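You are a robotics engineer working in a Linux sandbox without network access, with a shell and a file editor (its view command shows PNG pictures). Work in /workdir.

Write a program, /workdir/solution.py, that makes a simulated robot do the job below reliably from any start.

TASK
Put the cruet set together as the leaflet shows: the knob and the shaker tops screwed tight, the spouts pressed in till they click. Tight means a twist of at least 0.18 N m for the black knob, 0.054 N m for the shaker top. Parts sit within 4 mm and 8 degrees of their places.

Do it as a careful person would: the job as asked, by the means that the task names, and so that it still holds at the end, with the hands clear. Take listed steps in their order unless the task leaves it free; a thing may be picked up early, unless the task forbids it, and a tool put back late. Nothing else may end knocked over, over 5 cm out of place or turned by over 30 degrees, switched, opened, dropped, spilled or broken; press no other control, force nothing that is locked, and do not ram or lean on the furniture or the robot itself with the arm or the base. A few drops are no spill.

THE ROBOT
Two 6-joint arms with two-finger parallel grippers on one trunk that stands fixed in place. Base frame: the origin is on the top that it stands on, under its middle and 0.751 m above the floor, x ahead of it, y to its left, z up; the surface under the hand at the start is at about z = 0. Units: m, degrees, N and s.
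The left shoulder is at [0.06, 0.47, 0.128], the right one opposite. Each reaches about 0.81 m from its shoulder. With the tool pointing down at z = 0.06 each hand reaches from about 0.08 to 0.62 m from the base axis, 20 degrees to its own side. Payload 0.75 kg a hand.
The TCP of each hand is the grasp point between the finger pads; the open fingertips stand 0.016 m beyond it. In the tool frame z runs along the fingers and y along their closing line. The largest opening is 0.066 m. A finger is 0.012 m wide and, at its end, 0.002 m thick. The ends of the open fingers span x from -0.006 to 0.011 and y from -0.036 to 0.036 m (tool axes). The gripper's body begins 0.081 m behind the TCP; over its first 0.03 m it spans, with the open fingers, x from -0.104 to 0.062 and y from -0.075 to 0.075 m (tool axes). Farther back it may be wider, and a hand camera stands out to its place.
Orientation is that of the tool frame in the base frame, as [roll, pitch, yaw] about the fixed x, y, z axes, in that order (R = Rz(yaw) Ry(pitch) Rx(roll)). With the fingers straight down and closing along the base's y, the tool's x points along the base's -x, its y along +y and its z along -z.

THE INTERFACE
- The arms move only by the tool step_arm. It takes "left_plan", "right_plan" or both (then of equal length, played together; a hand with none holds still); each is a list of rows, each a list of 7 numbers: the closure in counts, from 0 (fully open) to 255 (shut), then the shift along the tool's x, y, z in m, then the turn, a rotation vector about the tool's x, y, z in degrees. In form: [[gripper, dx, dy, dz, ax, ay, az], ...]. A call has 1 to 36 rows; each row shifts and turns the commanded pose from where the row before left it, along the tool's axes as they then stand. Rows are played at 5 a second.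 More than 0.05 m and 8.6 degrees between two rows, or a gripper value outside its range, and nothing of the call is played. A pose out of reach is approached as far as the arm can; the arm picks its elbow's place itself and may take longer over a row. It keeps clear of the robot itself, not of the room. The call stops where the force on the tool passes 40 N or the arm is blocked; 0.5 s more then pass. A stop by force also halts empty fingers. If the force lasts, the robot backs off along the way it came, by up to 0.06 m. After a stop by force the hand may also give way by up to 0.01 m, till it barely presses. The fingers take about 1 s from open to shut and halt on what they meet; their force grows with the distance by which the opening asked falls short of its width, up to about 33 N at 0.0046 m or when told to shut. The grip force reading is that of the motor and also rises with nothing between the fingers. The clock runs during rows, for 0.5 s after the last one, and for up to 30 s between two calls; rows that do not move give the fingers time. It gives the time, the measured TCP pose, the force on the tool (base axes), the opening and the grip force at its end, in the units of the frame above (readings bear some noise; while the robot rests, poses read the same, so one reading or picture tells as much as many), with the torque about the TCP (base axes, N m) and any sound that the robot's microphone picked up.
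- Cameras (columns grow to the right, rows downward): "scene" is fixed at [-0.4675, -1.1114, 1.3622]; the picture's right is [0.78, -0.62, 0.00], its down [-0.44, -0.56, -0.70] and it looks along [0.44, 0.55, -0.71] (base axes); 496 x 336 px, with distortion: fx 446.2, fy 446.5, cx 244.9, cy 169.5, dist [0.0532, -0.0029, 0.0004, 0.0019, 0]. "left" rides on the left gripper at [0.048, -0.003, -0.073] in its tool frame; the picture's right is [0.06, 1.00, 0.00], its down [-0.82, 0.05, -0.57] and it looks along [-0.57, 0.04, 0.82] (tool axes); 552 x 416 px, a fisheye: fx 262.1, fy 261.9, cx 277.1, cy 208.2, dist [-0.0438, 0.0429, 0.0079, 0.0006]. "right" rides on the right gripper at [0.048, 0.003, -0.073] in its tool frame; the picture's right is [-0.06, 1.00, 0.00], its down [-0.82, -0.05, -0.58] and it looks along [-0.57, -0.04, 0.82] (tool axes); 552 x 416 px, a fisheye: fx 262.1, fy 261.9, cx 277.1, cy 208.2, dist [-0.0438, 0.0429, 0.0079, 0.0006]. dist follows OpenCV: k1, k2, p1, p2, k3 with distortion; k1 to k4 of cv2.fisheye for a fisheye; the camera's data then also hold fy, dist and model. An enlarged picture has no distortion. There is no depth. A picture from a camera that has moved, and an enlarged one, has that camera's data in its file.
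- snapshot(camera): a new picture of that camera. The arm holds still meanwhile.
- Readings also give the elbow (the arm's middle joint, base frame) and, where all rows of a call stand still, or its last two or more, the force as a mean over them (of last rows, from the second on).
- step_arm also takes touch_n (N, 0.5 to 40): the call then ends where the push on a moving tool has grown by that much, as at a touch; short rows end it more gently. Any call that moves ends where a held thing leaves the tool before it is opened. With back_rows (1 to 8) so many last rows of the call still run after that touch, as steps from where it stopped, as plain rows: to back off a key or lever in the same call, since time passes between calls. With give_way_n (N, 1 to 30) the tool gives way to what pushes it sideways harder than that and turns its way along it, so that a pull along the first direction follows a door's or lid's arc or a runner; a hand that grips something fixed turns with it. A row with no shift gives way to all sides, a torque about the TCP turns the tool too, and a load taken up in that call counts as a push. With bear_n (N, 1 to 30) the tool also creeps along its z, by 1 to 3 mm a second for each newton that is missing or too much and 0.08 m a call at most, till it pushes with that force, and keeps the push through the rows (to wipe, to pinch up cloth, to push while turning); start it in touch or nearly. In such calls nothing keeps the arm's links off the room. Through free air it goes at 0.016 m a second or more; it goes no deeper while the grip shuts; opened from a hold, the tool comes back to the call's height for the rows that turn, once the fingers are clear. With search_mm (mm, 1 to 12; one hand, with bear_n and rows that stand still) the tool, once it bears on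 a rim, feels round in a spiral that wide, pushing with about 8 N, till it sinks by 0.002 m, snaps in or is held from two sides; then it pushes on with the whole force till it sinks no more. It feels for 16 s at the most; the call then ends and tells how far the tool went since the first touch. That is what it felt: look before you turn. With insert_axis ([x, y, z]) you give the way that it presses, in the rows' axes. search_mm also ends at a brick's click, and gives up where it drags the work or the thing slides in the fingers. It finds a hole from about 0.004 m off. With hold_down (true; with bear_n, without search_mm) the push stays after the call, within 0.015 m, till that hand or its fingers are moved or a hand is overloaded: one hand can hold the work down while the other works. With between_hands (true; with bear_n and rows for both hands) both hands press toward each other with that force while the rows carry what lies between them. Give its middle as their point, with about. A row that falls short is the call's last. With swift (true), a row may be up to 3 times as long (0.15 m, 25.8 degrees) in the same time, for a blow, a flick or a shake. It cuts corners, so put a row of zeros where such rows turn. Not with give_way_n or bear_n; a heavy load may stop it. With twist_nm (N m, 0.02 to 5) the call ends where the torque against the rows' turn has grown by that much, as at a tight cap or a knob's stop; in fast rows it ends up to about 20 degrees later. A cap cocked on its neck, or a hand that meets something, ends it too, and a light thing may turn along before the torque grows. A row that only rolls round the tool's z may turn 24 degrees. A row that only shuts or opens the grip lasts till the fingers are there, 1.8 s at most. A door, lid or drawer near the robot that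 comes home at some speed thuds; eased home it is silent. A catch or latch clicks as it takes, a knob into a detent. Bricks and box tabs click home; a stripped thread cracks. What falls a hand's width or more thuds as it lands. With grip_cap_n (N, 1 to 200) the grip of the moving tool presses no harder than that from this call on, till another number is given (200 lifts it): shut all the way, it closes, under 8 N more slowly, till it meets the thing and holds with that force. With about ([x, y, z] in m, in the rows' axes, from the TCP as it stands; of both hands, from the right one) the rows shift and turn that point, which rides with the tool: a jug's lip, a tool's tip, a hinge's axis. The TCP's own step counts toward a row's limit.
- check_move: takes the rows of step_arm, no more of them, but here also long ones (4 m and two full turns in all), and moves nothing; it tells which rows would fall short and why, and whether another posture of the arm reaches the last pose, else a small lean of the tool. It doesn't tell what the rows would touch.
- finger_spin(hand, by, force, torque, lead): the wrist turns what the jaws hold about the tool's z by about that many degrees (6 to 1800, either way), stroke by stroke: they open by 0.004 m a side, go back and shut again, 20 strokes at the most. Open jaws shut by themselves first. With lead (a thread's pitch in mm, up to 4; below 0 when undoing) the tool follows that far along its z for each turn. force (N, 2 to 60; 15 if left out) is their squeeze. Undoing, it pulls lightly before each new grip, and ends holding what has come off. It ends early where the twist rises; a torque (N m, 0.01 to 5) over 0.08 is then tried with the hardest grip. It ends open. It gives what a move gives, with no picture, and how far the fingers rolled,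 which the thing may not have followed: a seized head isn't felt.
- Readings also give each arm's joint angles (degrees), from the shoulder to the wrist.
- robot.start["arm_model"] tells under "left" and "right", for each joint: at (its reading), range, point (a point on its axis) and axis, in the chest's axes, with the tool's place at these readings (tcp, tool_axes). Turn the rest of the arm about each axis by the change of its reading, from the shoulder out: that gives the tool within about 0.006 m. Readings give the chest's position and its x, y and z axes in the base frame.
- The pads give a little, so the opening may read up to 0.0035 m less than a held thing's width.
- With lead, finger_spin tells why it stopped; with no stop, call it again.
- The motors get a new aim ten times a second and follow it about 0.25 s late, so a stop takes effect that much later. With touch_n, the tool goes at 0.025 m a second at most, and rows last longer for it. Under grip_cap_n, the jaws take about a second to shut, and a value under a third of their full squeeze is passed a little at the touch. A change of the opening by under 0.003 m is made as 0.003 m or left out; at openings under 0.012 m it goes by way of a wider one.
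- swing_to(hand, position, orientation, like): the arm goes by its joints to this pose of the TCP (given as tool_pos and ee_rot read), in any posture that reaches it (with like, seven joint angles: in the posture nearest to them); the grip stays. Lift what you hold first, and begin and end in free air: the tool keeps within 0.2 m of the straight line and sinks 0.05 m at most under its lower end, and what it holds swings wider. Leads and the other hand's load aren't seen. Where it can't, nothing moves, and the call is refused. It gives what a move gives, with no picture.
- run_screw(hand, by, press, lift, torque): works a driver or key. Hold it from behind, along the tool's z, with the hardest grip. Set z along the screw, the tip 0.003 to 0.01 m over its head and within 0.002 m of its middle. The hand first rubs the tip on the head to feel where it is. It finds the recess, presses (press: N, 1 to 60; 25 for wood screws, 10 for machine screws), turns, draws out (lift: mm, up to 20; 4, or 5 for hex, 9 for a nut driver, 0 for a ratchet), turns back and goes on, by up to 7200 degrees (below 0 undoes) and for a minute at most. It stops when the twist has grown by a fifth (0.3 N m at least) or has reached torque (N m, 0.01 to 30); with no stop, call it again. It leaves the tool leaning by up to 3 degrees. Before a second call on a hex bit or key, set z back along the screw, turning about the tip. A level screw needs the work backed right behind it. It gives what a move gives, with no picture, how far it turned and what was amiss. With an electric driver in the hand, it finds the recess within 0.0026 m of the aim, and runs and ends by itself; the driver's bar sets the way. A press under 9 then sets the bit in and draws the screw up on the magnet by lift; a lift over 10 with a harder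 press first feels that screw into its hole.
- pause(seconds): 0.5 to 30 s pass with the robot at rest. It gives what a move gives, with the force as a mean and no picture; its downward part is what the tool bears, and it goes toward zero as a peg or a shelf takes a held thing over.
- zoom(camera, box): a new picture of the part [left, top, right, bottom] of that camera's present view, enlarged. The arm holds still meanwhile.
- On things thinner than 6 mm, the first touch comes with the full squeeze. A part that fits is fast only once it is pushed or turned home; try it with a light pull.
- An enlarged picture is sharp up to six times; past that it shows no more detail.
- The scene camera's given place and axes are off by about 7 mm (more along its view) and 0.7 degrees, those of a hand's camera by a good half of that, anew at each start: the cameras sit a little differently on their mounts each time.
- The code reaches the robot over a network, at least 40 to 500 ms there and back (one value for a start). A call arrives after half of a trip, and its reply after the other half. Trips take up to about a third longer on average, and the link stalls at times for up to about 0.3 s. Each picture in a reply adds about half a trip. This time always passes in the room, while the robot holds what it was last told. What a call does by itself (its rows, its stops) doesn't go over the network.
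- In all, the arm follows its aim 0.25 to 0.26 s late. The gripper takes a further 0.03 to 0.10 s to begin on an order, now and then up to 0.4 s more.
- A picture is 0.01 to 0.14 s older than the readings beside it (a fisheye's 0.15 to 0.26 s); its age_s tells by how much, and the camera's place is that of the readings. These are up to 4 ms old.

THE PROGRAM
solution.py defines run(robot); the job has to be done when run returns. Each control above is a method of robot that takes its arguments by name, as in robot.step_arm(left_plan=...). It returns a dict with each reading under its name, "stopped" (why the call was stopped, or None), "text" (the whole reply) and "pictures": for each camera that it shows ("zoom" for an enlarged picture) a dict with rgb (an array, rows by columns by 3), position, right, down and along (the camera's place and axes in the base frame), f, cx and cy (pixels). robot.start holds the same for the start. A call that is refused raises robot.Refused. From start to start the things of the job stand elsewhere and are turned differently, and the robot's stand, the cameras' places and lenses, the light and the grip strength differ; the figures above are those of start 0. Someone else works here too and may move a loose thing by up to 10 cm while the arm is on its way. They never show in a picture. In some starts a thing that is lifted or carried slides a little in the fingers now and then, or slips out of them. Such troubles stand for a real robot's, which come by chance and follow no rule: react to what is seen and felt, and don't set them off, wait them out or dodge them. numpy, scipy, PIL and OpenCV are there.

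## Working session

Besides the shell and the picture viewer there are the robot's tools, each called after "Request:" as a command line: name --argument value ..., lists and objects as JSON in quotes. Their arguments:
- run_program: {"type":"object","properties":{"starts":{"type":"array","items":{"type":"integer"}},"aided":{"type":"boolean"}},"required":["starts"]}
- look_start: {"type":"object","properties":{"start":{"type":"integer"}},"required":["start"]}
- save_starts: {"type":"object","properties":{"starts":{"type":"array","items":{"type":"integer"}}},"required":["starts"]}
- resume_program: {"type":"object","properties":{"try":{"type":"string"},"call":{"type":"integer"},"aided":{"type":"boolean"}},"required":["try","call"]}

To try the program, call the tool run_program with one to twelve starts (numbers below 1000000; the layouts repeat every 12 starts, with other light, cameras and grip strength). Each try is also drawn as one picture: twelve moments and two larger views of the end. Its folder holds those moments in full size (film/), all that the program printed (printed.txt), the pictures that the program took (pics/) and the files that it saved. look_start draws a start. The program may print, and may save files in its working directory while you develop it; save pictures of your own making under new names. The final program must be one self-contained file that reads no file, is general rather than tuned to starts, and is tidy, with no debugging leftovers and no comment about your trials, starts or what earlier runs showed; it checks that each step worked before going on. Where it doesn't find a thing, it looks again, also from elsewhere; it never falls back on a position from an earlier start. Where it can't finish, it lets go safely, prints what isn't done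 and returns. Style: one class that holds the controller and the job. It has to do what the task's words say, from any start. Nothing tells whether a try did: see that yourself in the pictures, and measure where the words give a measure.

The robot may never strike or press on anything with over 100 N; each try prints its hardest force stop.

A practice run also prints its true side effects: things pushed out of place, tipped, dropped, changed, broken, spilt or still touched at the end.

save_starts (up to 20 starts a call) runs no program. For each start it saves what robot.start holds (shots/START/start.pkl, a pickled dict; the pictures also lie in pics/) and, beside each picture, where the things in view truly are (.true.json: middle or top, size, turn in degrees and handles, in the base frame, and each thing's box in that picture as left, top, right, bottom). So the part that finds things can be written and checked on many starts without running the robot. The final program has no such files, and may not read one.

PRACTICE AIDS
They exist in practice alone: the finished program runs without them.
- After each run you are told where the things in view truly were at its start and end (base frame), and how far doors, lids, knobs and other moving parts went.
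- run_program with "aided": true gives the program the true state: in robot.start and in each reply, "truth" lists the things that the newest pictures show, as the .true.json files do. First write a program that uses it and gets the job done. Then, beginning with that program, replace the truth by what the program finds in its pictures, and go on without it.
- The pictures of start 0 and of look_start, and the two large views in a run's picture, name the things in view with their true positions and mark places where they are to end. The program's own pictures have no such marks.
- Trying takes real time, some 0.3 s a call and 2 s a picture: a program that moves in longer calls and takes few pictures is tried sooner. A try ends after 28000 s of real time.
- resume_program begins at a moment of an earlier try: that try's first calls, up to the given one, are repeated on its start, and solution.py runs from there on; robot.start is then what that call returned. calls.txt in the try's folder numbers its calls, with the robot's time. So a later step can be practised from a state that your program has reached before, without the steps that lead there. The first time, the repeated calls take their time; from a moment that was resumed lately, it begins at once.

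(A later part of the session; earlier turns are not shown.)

View /workdir/v/m.png

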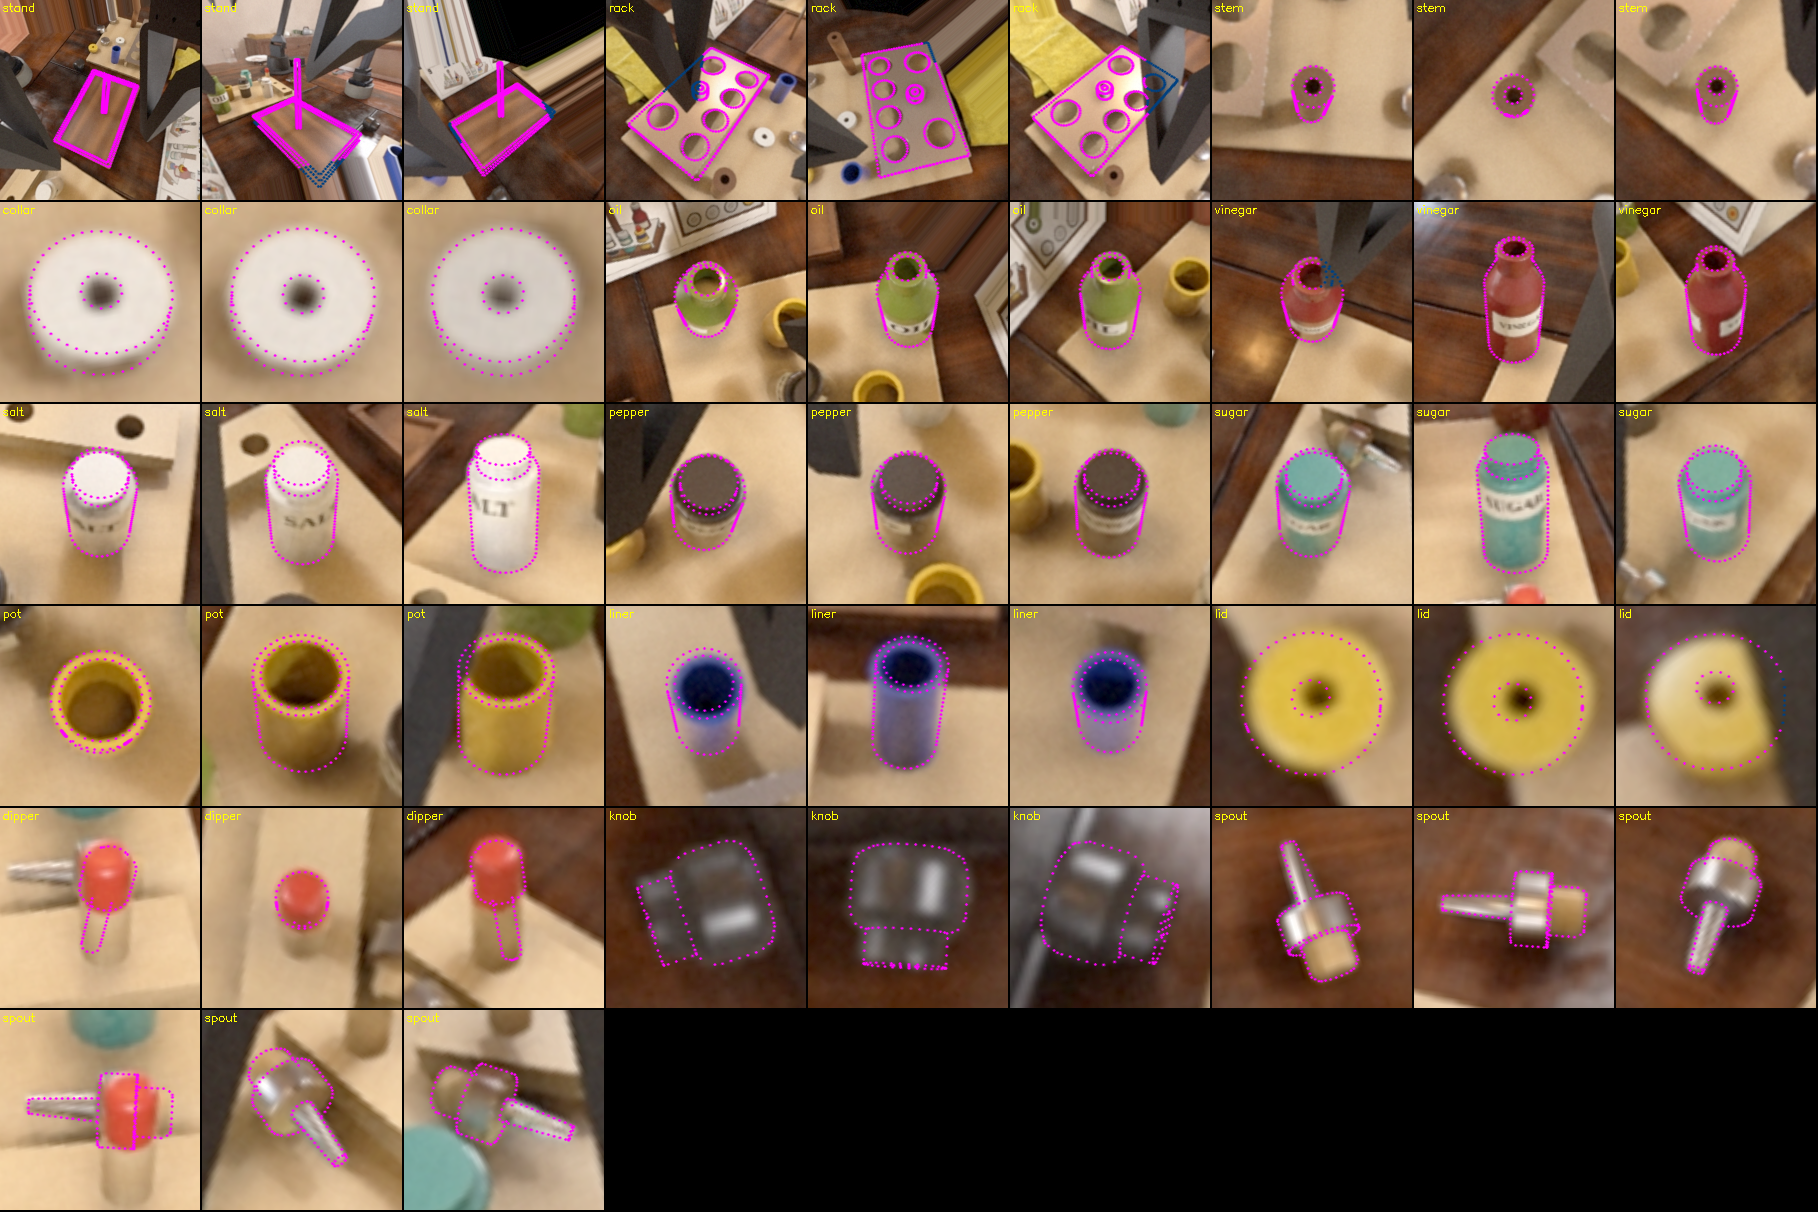

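```bash
cd /workdir && ls && wc -l src/*.py && cat src/a_head.py
```

```text
__pycache__
cal1.py
cam.py
dev.py
dev2.py
devlib.py
dumplog.py
e1.py
e2.py
e3.py
e4.py
e5.py
e6.py
e7.py
fitq.py
kin.py
lagfit.py
lib.py
mk.sh
mont.py
pics
rect.py
runs
sfm.py
shots
solution.py
src
start0
t_balls.py
t_cal.py
t_dry.py
t_fit.py
t_prof.py
t_survey.py
v
x1.py
  187 src/a_head.py
   90 src/a_world.py
  195 src/a_x_shapes.py
  318 src/b_motion.py
  139 src/c_calib.py
  180 src/c_vision.py
   15 src/d_survey.py
 1124 total
"""Assemble the cruet set with two soft arms and their hand cameras."""
import itertools
from types import SimpleNamespace as Record

import cv2
import numpy as np
from scipy import ndimage
from scipy.sparse import coo_matrix
from scipy.sparse.csgraph import connected_components
from scipy.spatial.transform import Rotation

MM = 1e-3
DEG = np.pi / 180
EX, EY, UP = np.eye(3)
HANDS = ("left", "right")
OTHER = {"left": "right", "right": "left"}

# Arm geometry. Joint angles are kept in the right arm's sign convention.
SIDE = {"left": 1.0, "right": -1.0}
JOINT_SIGNS = {"left": np.array([-1.0, 1, 1, -1, 1, -1]), "right": np.ones(6)}
SHOULDER = {"left": np.array([0.06, 0.47, 0.1279]), "right": np.array([0.06, -0.47, 0.1279])}
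UPPER_ARM = np.array([0.05955, 0.0, 0.3])
FOREARM = 0.3
HAND_LENGTH = 0.1997
JOINT_LOW = np.array([-150, -95, 27, -140, 14, -166]) * DEG
JOINT_HIGH = np.array([150, 66, 168, 140, 120, 166]) * DEG
FULL_OPENING = 0.066
FINGERTIP = 0.016
PAD_CENTRE = 0.003
CAMERA_PLACE = {"left": np.array([48.41, -2.72, -74.25]) * MM, "right": np.array([47.67, 2.52, -72.42]) * MM}
CAMERA_TURN = {"left": np.array([-28.08, -26.42, 83.62]) * DEG, "right": np.array([-26.9, -28.51, 90.19]) * DEG}

# Usual size of the reading errors: joint offsets, then the camera's shift and turn on its mount.
ERROR_SIZES = np.r_[np.array([1.0, 0.5, 0.5, 2.5, 1.8, 2.5]) * DEG, np.array([6, 3, 6]) * MM, [0.23 * DEG] * 3]

# Servo model: stiffness (N m/rad), dry friction (as an angle) and its growth with load.
STIFFNESS = np.array([43.0, 265.0, 238.0, 50.0, 150.0, 10.4])
FRICTION = np.array([0.19, 0.32, 0.35, 0.19, 0.21, 0.17]) * DEG
LOAD_FRICTION = np.array([0.0, 0.32, 0.08, 0.0, 0.0, 0.0])
LINK_MASSES = (0.79, 0.32, 0.52)

# Survey poses: TCP x, y, z, then the tool's heading and lean in degrees.
SURVEY = {
    "left": [(0.21, 0.03, 0.26, 50, -20), (0.15, 0.16, 0.24, 70, -20), (0.40, 0.28, 0.20, 10, 25),
             (0.27, 0.42, 0.23, -30, -25), (0.44, 0.11, 0.21, -120, 40), (0.17, 0.15, 0.26, -140, -25),
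             (0.33, 0.16, 0.22, -160, -20), (0.26, 0.36, 0.21, -120, -20), (0.28, 0.38, 0.20, -90, -5)],
    "right": [(0.17, -0.17, 0.26, 10, -25), (0.15, -0.28, 0.21, 10, 35), (0.39, -0.32, 0.21, -140, -15),
              (0.23, -0.43, 0.25, -20, -25), (0.20, -0.42, 0.27, 10, -10), (0.33, -0.20, 0.23, 70, 50),
              (0.37, -0.19, 0.18, -170, -25), (0.35, -0.09, 0.25, 130, -25), (0.35, -0.49, 0.24, 40, -25)],
}


def unit(v):
    v = np.asarray(v, float)
    return v / np.maximum(np.linalg.norm(v, axis=-1, keepdims=True), 1e-12)


def norm(v):
    return np.sqrt(np.einsum("...i,...i->...", v, v))


def dot(a, b):
    return np.einsum("...i,...i->...", a, b)


def angle_between(a, b):
    return np.arccos(np.clip(dot(unit(a), unit(b)), -1, 1))


def turn(vector):
    """Rotation matrices of rotation vectors."""
    vector = np.asarray(vector, float)
    return Rotation.from_rotvec(vector.reshape(-1, 3)).as_matrix().reshape(vector.shape + (3,))


def turn_vector(matrix):
    return Rotation.from_matrix(matrix.reshape(-1, 3, 3)).as_rotvec().reshape(matrix.shape[:-1])


def turn_about(axis, angle):
    """Rotation matrices about coordinate axis 0, 1 or 2."""
    cos, sin = np.cos(angle), np.sin(angle)
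    matrix = np.zeros(np.shape(angle) + (3, 3))
    i, j = (axis + 1) % 3, (axis + 2) % 3
    matrix[..., axis, axis] = 1
    matrix[..., i, i] = matrix[..., j, j] = cos
    matrix[..., j, i], matrix[..., i, j] = sin, -sin
    return matrix


def turn_onto(a, b):
    """The shortest rotation that takes direction a to direction b."""
    axis = np.cross(a, b)
    if norm(axis) < 1e-9:
        axis = frame_along(a)[:, 0]
    return turn(unit(axis) * angle_between(a, b))


def frame_along(axis):
    """A frame whose z is the given axis and whose x is level."""
    axis = unit(axis)
    x = unit(np.cross(UP, axis) + 1e-6 * EX)
    y = unit(np.cross(axis, x))
    return np.stack([np.cross(y, axis), y, axis], -1)


def apply(matrix, vector):
    return np.einsum("...ij,...j->...i", matrix, vector)


def skew(v):
    return np.cross(np.eye(3), v[..., None, :])


def heading(angle):
    return np.stack([np.cos(angle), np.sin(angle), np.zeros_like(angle)], -1)


def tool_frame(yaw, lean):
    """A tool that leans from straight down toward a heading, with its camera underneath."""
    return turn_about(2, yaw) @ turn_about(1, -lean) @ np.diag([-1.0, 1.0, -1.0])


def arm_frames(hand, q):
    """TCP position and frame, joint axes and a point on each axis."""
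    q = np.asarray(q, float)
    waist = turn_about(2, q[..., 0])
    upper = waist @ turn_about(1, q[..., 1])
    fore = upper @ turn_about(1, q[..., 2])
    rolled = fore @ turn_about(2, q[..., 3])
    pitched = rolled @ turn_about(1, q[..., 4])
    tool = pitched @ turn_about(2, q[..., 5])
    elbow = SHOULDER[hand] + upper @ UPPER_ARM
    wrist = elbow + FOREARM * fore[..., 2]
    shoulder = np.broadcast_to(SHOULDER[hand], elbow.shape)
    axes = [waist[..., 2], waist[..., 1], waist[..., 1], fore[..., 2], rolled[..., 1], tool[..., 2]]
    points = [shoulder, shoulder, elbow, wrist, wrist, wrist]
    return wrist + HAND_LENGTH * tool[..., 2], tool, np.stack(axes, -2), np.stack(points, -2)


def forward(hand, q):
    return arm_frames(hand, q)[:2]


def jacobian(hand, q, point):
    _, _, axes, points = arm_frames(hand, q)
    return np.vstack([np.cross(axes, point - points).T, axes.T])


def inverse(hand, position, frame):
    """Joint angles for TCP poses, and how far they stay inside the joint limits."""
    wrist = position - HAND_LENGTH * frame[..., 2] - SHOULDER[hand]
    upper, bend = norm(UPPER_ARM), np.arctan2(UPPER_ARM[0], UPPER_ARM[2])
    cos = np.clip((dot(wrist, wrist) - upper ** 2 - FOREARM ** 2) / (2 * upper * FOREARM), -1, 1)
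    elbow = np.arccos(cos)
    waist = np.arctan2(wrist[..., 1], wrist[..., 0])
    shoulder = (np.arctan2(norm(wrist[..., :2]), wrist[..., 2]) - bend
                - np.arctan2(FOREARM * np.sin(elbow), upper + FOREARM * cos))
    fore = turn_about(2, waist) @ turn_about(1, shoulder + elbow + bend)
    rest = np.swapaxes(fore, -1, -2) @ frame
    q = np.stack([waist, shoulder, elbow + bend, np.arctan2(rest[..., 1, 2], rest[..., 0, 2]),
                  np.arccos(np.clip(rest[..., 2, 2], -1, 1)),
                  np.arctan2(rest[..., 2, 1], -rest[..., 2, 0])], -1)
    return q, np.minimum(q - JOINT_LOW, JOINT_HIGH - q).min(-1)


def project(view, points):
    """Pixels at which base-frame points appear."""
    local = (points - view.centre) @ view.frame
    if view.dist is None:
        scale = 1 / np.maximum(local[..., 2], 1e-6)
    else:
        radius = norm(local[..., :2]) + 1e-12
        angle = np.arctan2(radius, local[..., 2])
        scale = angle * np.polyval(view.dist, angle ** 2) / radius
    return local[..., :2] * scale[..., None] * view.focal + view.middle


def bearings(view, pixels):
    """Unit rays through pixels, in the camera's frame."""
    flat = (np.asarray(pixels, float) - view.middle) / view.focal
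    if view.dist is None:
        return unit(np.concatenate([flat, np.ones_like(flat[..., :1])], -1))
    radius = norm(flat) + 1e-12
    angles = np.linspace(0, 1.6, 400)
    angle = np.interp(radius, angles * np.polyval(view.dist, angles ** 2), angles)
    return np.concatenate([flat * (np.sin(angle) / radius)[..., None], np.cos(angle)[..., None]], -1)
```

```bash
cd /workdir && cat src/b_motion.py src/d_survey.py
```

```text
class Setback(Exception):
    """A step went wrong in a way that calls for another look and another try."""


class CruetAssembler:
    """Controller for both arms, and the assembly job."""

    def __init__(self, robot):
        self.robot = robot
        self.reply = robot.start
        self.random = np.random.default_rng(0)
        self.things = {}
        self.fixtures = []
        self.views = []
        self.arms = {}
        for hand in HANDS:
            self.arms[hand] = Record(
                errors=np.zeros(12), mount=(CAMERA_PLACE[hand], turn(CAMERA_TURN[hand])), lens=None,
                reading=None, command=None, anchored=False, direction=np.zeros(6), drift=np.zeros((6, 2)),
                doubt=np.tile(np.diag([(0.3 * DEG) ** 2, 0.1]), (6, 1, 1)),
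                closure=0, opening=FULL_OPENING, held=None)
            self.take_readings(hand)
            self.lose_anchor(hand)
        for hand in HANDS:
            self.arms[hand].lens = self.make_view(hand, robot.start["pictures"][hand])

    # ------------------------------------------------------------------ readings

    def call(self, name, **arguments):
        reply = getattr(self.robot, name)(**arguments)
        if "left_tool_pos" in reply:
            self.reply = reply
            for hand in HANDS:
                self.take_readings(hand)
        return reply

    @staticmethod
    def reconcile(hand, angles, position, frame, weights):
        """Joint angles that agree best with rounded angles and a rounded TCP pose."""
        origin, attitude = forward(hand, angles)
        weights = np.repeat(weights, 3)
        gap = np.r_[position - origin, turn_vector(frame @ attitude.T)]
        rows = np.vstack([jacobian(hand, angles, origin) * weights[:, None], np.eye(6)])
        return angles + np.linalg.lstsq(rows, np.r_[gap * weights, np.zeros(6)], rcond=None)[0]

    def take_readings(self, hand):
        arm, reply = self.arms[hand], self.reply
        angles = np.delete(reply[hand + "_joint angles"], 2) * DEG * JOINT_SIGNS[hand]
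        frame = Rotation.from_euler("xyz", reply[hand + "_ee_rot"], degrees=True).as_matrix()
        arm.reading = self.reconcile(hand, angles, reply[hand + "_tool_pos"], frame, [6.0, 0.6])
        arm.opening = reply[hand + "_gripper_width"]

    def joints(self, hand):
        return self.arms[hand].reading + self.arms[hand].errors[:6]

    def pose(self, hand):
        return forward(hand, self.joints(hand))

    # ------------------------------------------------------------------ servoing

    def servo_lag(self, hand, q):
        """Gravity sag and half the friction band of each joint."""
        position, frame, axes, points = arm_frames(hand, q)
        held = self.arms[hand].held
        masses = LINK_MASSES + (held.thing.shape.mass if held else 0,)
        centres = (points[2], points[3], points[3] + 0.1 * frame[:, 2], position)
        torque = sum(-9.81 * mass * np.cross(axes, centre - points)[:, 2] * (np.arange(6) < carriers)
                     for mass, centre, carriers in zip(masses, centres, (2, 3, 6, 6)))
        sag = torque / STIFFNESS
        return sag, FRICTION + LOAD_FRICTION * abs(sag)

    def command_for(self, hand, reading):
        arm = self.arms[hand]
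        sag, band = self.servo_lag(hand, reading)
        return reading - sag - arm.drift[:, 0] + arm.direction * band * (1 + arm.drift[:, 1])

    def learn_lag(self, hand, travelled):
        """Kalman update of each joint's offset and friction from where it came to rest."""
        arm = self.arms[hand]
        surprise = self.command_for(hand, arm.reading) - arm.command
        row = np.stack([np.ones(6), -arm.direction * self.servo_lag(hand, arm.reading)[1]], 1)
        arm.doubt[:, 0, 0] += (0.25 * DEG) ** 2 * min(1.0, 0.08 + travelled / (15 * DEG))
        spread = apply(arm.doubt, row)
        gain = spread / (dot(row, spread) + (0.13 * DEG) ** 2)[:, None]
        arm.drift += gain * np.clip(surprise, -DEG, DEG)[:, None]
        arm.drift[:, 1] = np.clip(arm.drift[:, 1], -0.7, 1.0)
        arm.doubt -= gain[:, :, None] * spread[:, None, :]

    def lose_anchor(self, hand):
        """The robot has changed the commanded pose by itself: estimate it."""
        arm = self.arms[hand]
        arm.direction = np.zeros(6)
        arm.command = self.command_for(hand, arm.reading)
        arm.anchored = False

    def anchor(self, hand):
        """Make the commanded pose known again; only in free air."""
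        arm = self.arms[hand]
        if arm.anchored:
            return
        position, frame = forward(hand, arm.command)
        angles = Rotation.from_matrix(frame).as_euler("xyz", degrees=True)
        try:
            self.call("swing_to", hand=hand, position=position.tolist(), orientation=angles.tolist(),
                      like=list(self.reply[hand + "_joint angles"]))
        except self.robot.Refused:
            return
        arm.anchored = True
        arm.drift[:, 0] = 0
        arm.doubt[:, 0, 0] = (0.3 * DEG) ** 2

    def rows_for(self, hand, path):
        """step_arm rows that take the true joints along a path, allowing for sag and friction."""
        arm = self.arms[hand]
        rows, expected = [], arm.reading
        for q in path:
            move = q - arm.errors[:6] - expected
            moving = abs(move) > 0.05 * DEG
            arm.direction = np.where(moving, np.sign(move), arm.direction)
            expected = expected + move * moving
            command = self.command_for(hand, expected)
            for pieces in itertools.count(1):
                positions, frames = forward(hand, np.linspace(arm.command, command, pieces + 1))
                back = np.swapaxes(frames[:-1], 1, 2)
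                shifts, turns = apply(back, np.diff(positions, axis=0)), turn_vector(back @ frames[1:]) / DEG
                if norm(shifts).max() < 0.049 and norm(turns).max() < 8.5:
                    break
            rows += [[arm.closure] + row for row in np.hstack([shifts, turns]).tolist()]
            arm.command = command
        return rows

    def send(self, hand, rows, **options):
        """Play rows; tells whether all of them ran."""
        for first in range(0, len(rows), 36):
            reply = self.call("step_arm", **{hand + "_plan": rows[first:first + 36]}, **options)
            if reply["stopped"] or "out of reach" in reply["text"]:
                self.lose_anchor(hand)
                return False
        return True

    def still_rows(self, hand, count):
        return [[self.arms[hand].closure] + [0.0] * 6] * count

    def follow(self, hand, path, free=True):
        """Move along true joint angles; in free air the servo model learns from the result."""
        arm = self.arms[hand]
        start = arm.reading
        if not self.send(hand, self.rows_for(hand, path) + self.still_rows(hand, 1)):
            raise Setback("the %s arm was stopped: %s" % (hand, self.reply["stopped"]))
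        if free:
            self.learn_lag(hand, abs(arm.reading - start)[:5].max())

    def straight_path(self, hand, position, frame, step, start=None):
        """Joint path along a straight line of the TCP."""
        origin, attitude = start or self.pose(hand)
        twist = turn_vector(frame @ attitude.T)
        count = int(max(norm(position - origin) / step, norm(twist) / (5 * DEG))) + 1
        share = np.arange(1, count + 1)[:, None] / count
        path, slack = inverse(hand, origin + share * (position - origin), turn(share * twist) @ attitude)
        if slack.min() < -6 * DEG or path[:, 2].min() < 14 * DEG:
            raise Setback("the %s arm cannot move straight there" % hand)
        return path

    def move_straight(self, hand, position, frame=None, step=0.012, free=True):
        frame = self.pose(hand)[1] if frame is None else frame
        self.follow(hand, self.straight_path(hand, position, frame, step), free)

    def set_opening(self, hand, width, **options):
        arm = self.arms[hand]
        arm.closure = int(round(255 * np.clip(1 - width / FULL_OPENING, 0, 1)))
        return self.send(hand, self.still_rows(hand, 2), **options)

    # ------------------------------------------------------------------ obstacles and paths

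    def thing_solids(self, thing):
        return placed_solids(thing.shape.solids, thing.position, thing.frame)

    def scenery(self, without=()):
        """Solids of everything that stands in the room."""
        held = [arm.held.thing.name for arm in self.arms.values() if arm.held]
        things = [self.thing_solids(thing) for name, thing in self.things.items()
                  if name not in without and name not in held]
        return np.vstack([ROBOT_SOLIDS] + self.fixtures + things)

    def arm_solids(self, hand):
        position, frame, _, points = arm_frames(hand, self.joints(hand))
        solids = [placed_solids(HAND_SOLIDS, position, frame),
                  rod_between(points[1], points[2], 0.05), rod_between(points[2], points[3], 0.04)]
        held = self.arms[hand].held
        if held:
            solids.append(placed_solids(held.thing.shape.solids, position + frame @ held.position,
                                        frame @ held.frame))
        return np.vstack(solids)

    def obstacles(self, hand, without=()):
        return np.vstack([self.scenery(without), self.arm_solids(OTHER[hand])])

    def load_balls(self, held):
        balls = held.thing.shape.balls.copy()
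        balls[:, :3] = held.position + balls[:, :3] @ held.frame.T
        return balls

    def moving_balls(self, hand):
        arm = self.arms[hand]
        balls = hand_balls(arm.opening)
        return np.vstack([balls, self.load_balls(arm.held)]) if arm.held else balls

    @staticmethod
    def clearance(hand, q, balls, solids, limit=0.03):
        """Least distance from the hand's balls and the forearm to the solids, for each posture."""
        position, frame, _, points = arm_frames(hand, q)
        centres = position[..., None, :] + balls[:, :3] @ np.swapaxes(frame, -1, -2)
        gaps = np.full(centres.shape[:-1], float(limit))
        for group in (balls[:, 3] <= 0.016, balls[:, 3] > 0.016):
            if group.any():
                radii = balls[group, 3]
                gaps[..., group] = distance_to(solids, centres[..., group, :], limit + radii.max()) - radii
        elbow, wrist = points[..., 2:3, :], points[..., 3:4, :]
        forearm = wrist + np.linspace(0.15, 1, 6)[:, None] * (elbow - wrist)
        forearm_gap = distance_to(solids, forearm, limit + 0.035) - 0.035
        bulky = (balls[:, 2] > -0.13) & (balls[:, 3] > 0.012)
        offset, back = centres[..., bulky, :] - wrist, unit(elbow - wrist)
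        own_gap = norm(offset - np.maximum(dot(offset, back), 0)[..., None] * back) - balls[bulky, 3] - 0.02
        return np.minimum(np.concatenate([gaps, forearm_gap, 3 * own_gap], -1).min(-1), limit)

    @staticmethod
    def joint_path(hand, corners, step):
        """Evenly timed postures along straight joint moves, easing in and out."""
        dense = np.vstack([np.linspace(a, b, 30, endpoint=False) for a, b in zip(corners, corners[1:])]
                          + [corners[-1]])
        positions, frames = forward(hand, dense)
        turned = norm(turn_vector(np.swapaxes(frames[:-1], 1, 2) @ frames[1:]))
        effort = np.maximum.reduce([norm(np.diff(positions, axis=0)), turned * 0.25,
                                    abs(np.diff(dense, axis=0)).max(1) * 0.2])
        way = np.r_[0, np.cumsum(effort + 1e-9)]
        speeds = np.r_[0.5, np.ones(int(way[-1] / step)), 0.6, 0.25]
        marks = np.cumsum(speeds) / speeds.sum() * way[-1]
        return np.stack([np.interp(marks, way, column) for column in dense.T], 1)

    @staticmethod
    def raised(hand, q, height):
        """A posture with the hand higher: straight up if the arm can, else by the shoulder."""
        position, frame = forward(hand, q)
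        lifted, slack = inverse(hand, position + height * UP, frame)
        if slack > 0 and abs(lifted - q).max() < 70 * DEG:
            return lifted
        reach = max(norm((position - SHOULDER[hand])[:2]), 0.25)
        return np.maximum(q - np.eye(6)[1] * height / reach, JOINT_LOW)

    def find_route(self, hand, goal, margin):
        start, balls, solids = self.joints(hand), self.moving_balls(hand), self.obstacles(hand)
        ends = self.clearance(hand, np.array([start, goal]), balls, solids, margin)
        tips = forward(hand, np.array([start, goal]))[0]

        def is_free(corners):
            path = self.joint_path(hand, corners, 0.012)
            away = np.maximum(norm(forward(hand, path)[0][:, None] - tips), 0.1 * norm(path[:, None] - [start, goal]))
            needed = np.minimum((ends - 1.5 * MM + 0.15 * away).min(1), margin - 1e-6)
            return (self.clearance(hand, path, balls, solids, margin) >= needed).all()

        heights = sorted(itertools.product((0, 0.05, 0.11, 0.19), repeat=2), key=sum)
        for up, down in heights:
            corners = [start, self.raised(hand, start, up) if up else start,
                       self.raised(hand, goal, down) if down else goal, goal]
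            if is_free(corners):
                return corners
        for _ in range(120):
            up, down = self.random.uniform(0.02, 0.15, 2)
            middle = start + self.random.uniform(0.2, 0.8, 6) * (goal - start)
            middle = self.raised(hand, middle + self.random.normal(0, 12 * DEG, 6), self.random.uniform(0.05, 0.25))
            corners = [start, self.raised(hand, start, up), np.clip(middle, JOINT_LOW, JOINT_HIGH),
                       self.raised(hand, goal, down), goal]
            if is_free(corners):
                return corners
        return None

    def rest_posture(self, hand):
        return inverse(hand, np.array([0.3, 0.42 * SIDE[hand], 0.3]), tool_frame(-0.7 * SIDE[hand], 0.15))[0]

    def travel(self, hand, goal, margin=0.025, step=0.033):
        """Go to a posture round all that is known, moving the other arm away if need be."""
        corners = self.find_route(hand, goal, margin)
        if corners is None:
            other = OTHER[hand]
            aside = self.find_route(other, self.rest_posture(other), margin)
            if aside is not None:
                self.anchor(other)
                self.follow(other, self.joint_path(other, aside, step))
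            corners = self.find_route(hand, goal, margin) or self.find_route(hand, goal, margin / 2)
        if corners is None:
            raise Setback("no free way for the %s arm" % hand)
        self.anchor(hand)
        self.follow(hand, self.joint_path(hand, corners, step))

    # ------------------------------------------------------------------ pictures

    @staticmethod
    def picture_frame(picture):
        left, _, right = np.linalg.svd(np.array([picture["right"], picture["down"], picture["along"]]).T)
        return left @ right

    def make_view(self, hand, picture):
        place, attitude = self.arms[hand].mount
        frame = self.picture_frame(picture) @ attitude.T
        reading = self.reconcile(hand, self.arms[hand].reading, picture["position"] - frame @ place, frame, [8.0, 3.0])
        view = Record(hand=hand, rgb=picture["rgb"], size=picture["rgb"].shape[1::-1], reading=reading,
                      focal=np.array([picture["f"], picture.get("fy", picture["f"])]),
                      middle=np.array([picture["cx"], picture["cy"]]),
                      dist=np.r_[picture["dist"][::-1], 1] if picture.get("model") == "fisheye" else None,
                      postures={name: (arm.reading, arm.opening) for name, arm in self.arms.items()})
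        view.centre, view.frame = self.camera_pose(hand, view.reading)
        return view

    def snapshot(self, hand):
        return self.make_view(hand, self.call("snapshot", camera=hand)["pictures"][hand])


    def survey(self):
        """Photograph the table from all round and calibrate both arms on the pictures."""
        self.fixtures = [UNSEEN]
        for hand in HANDS:
            self.follow(hand, self.joint_path(hand, [self.joints(hand), self.raised(hand, self.joints(hand), 0.06)], 0.03))
            self.lose_anchor(hand)
        self.travel("right", self.rest_posture("right"), 0.035)
        for hand in HANDS:
            for *position, yaw, lean in SURVEY[hand]:
                self.travel(hand, inverse(hand, np.array(position), tool_frame(yaw * DEG, lean * DEG))[0], 0.035)
                self.views.append(self.snapshot(hand))
            self.travel(hand, self.rest_posture(hand), 0.035)
        return self.calibrate(self.views)
```

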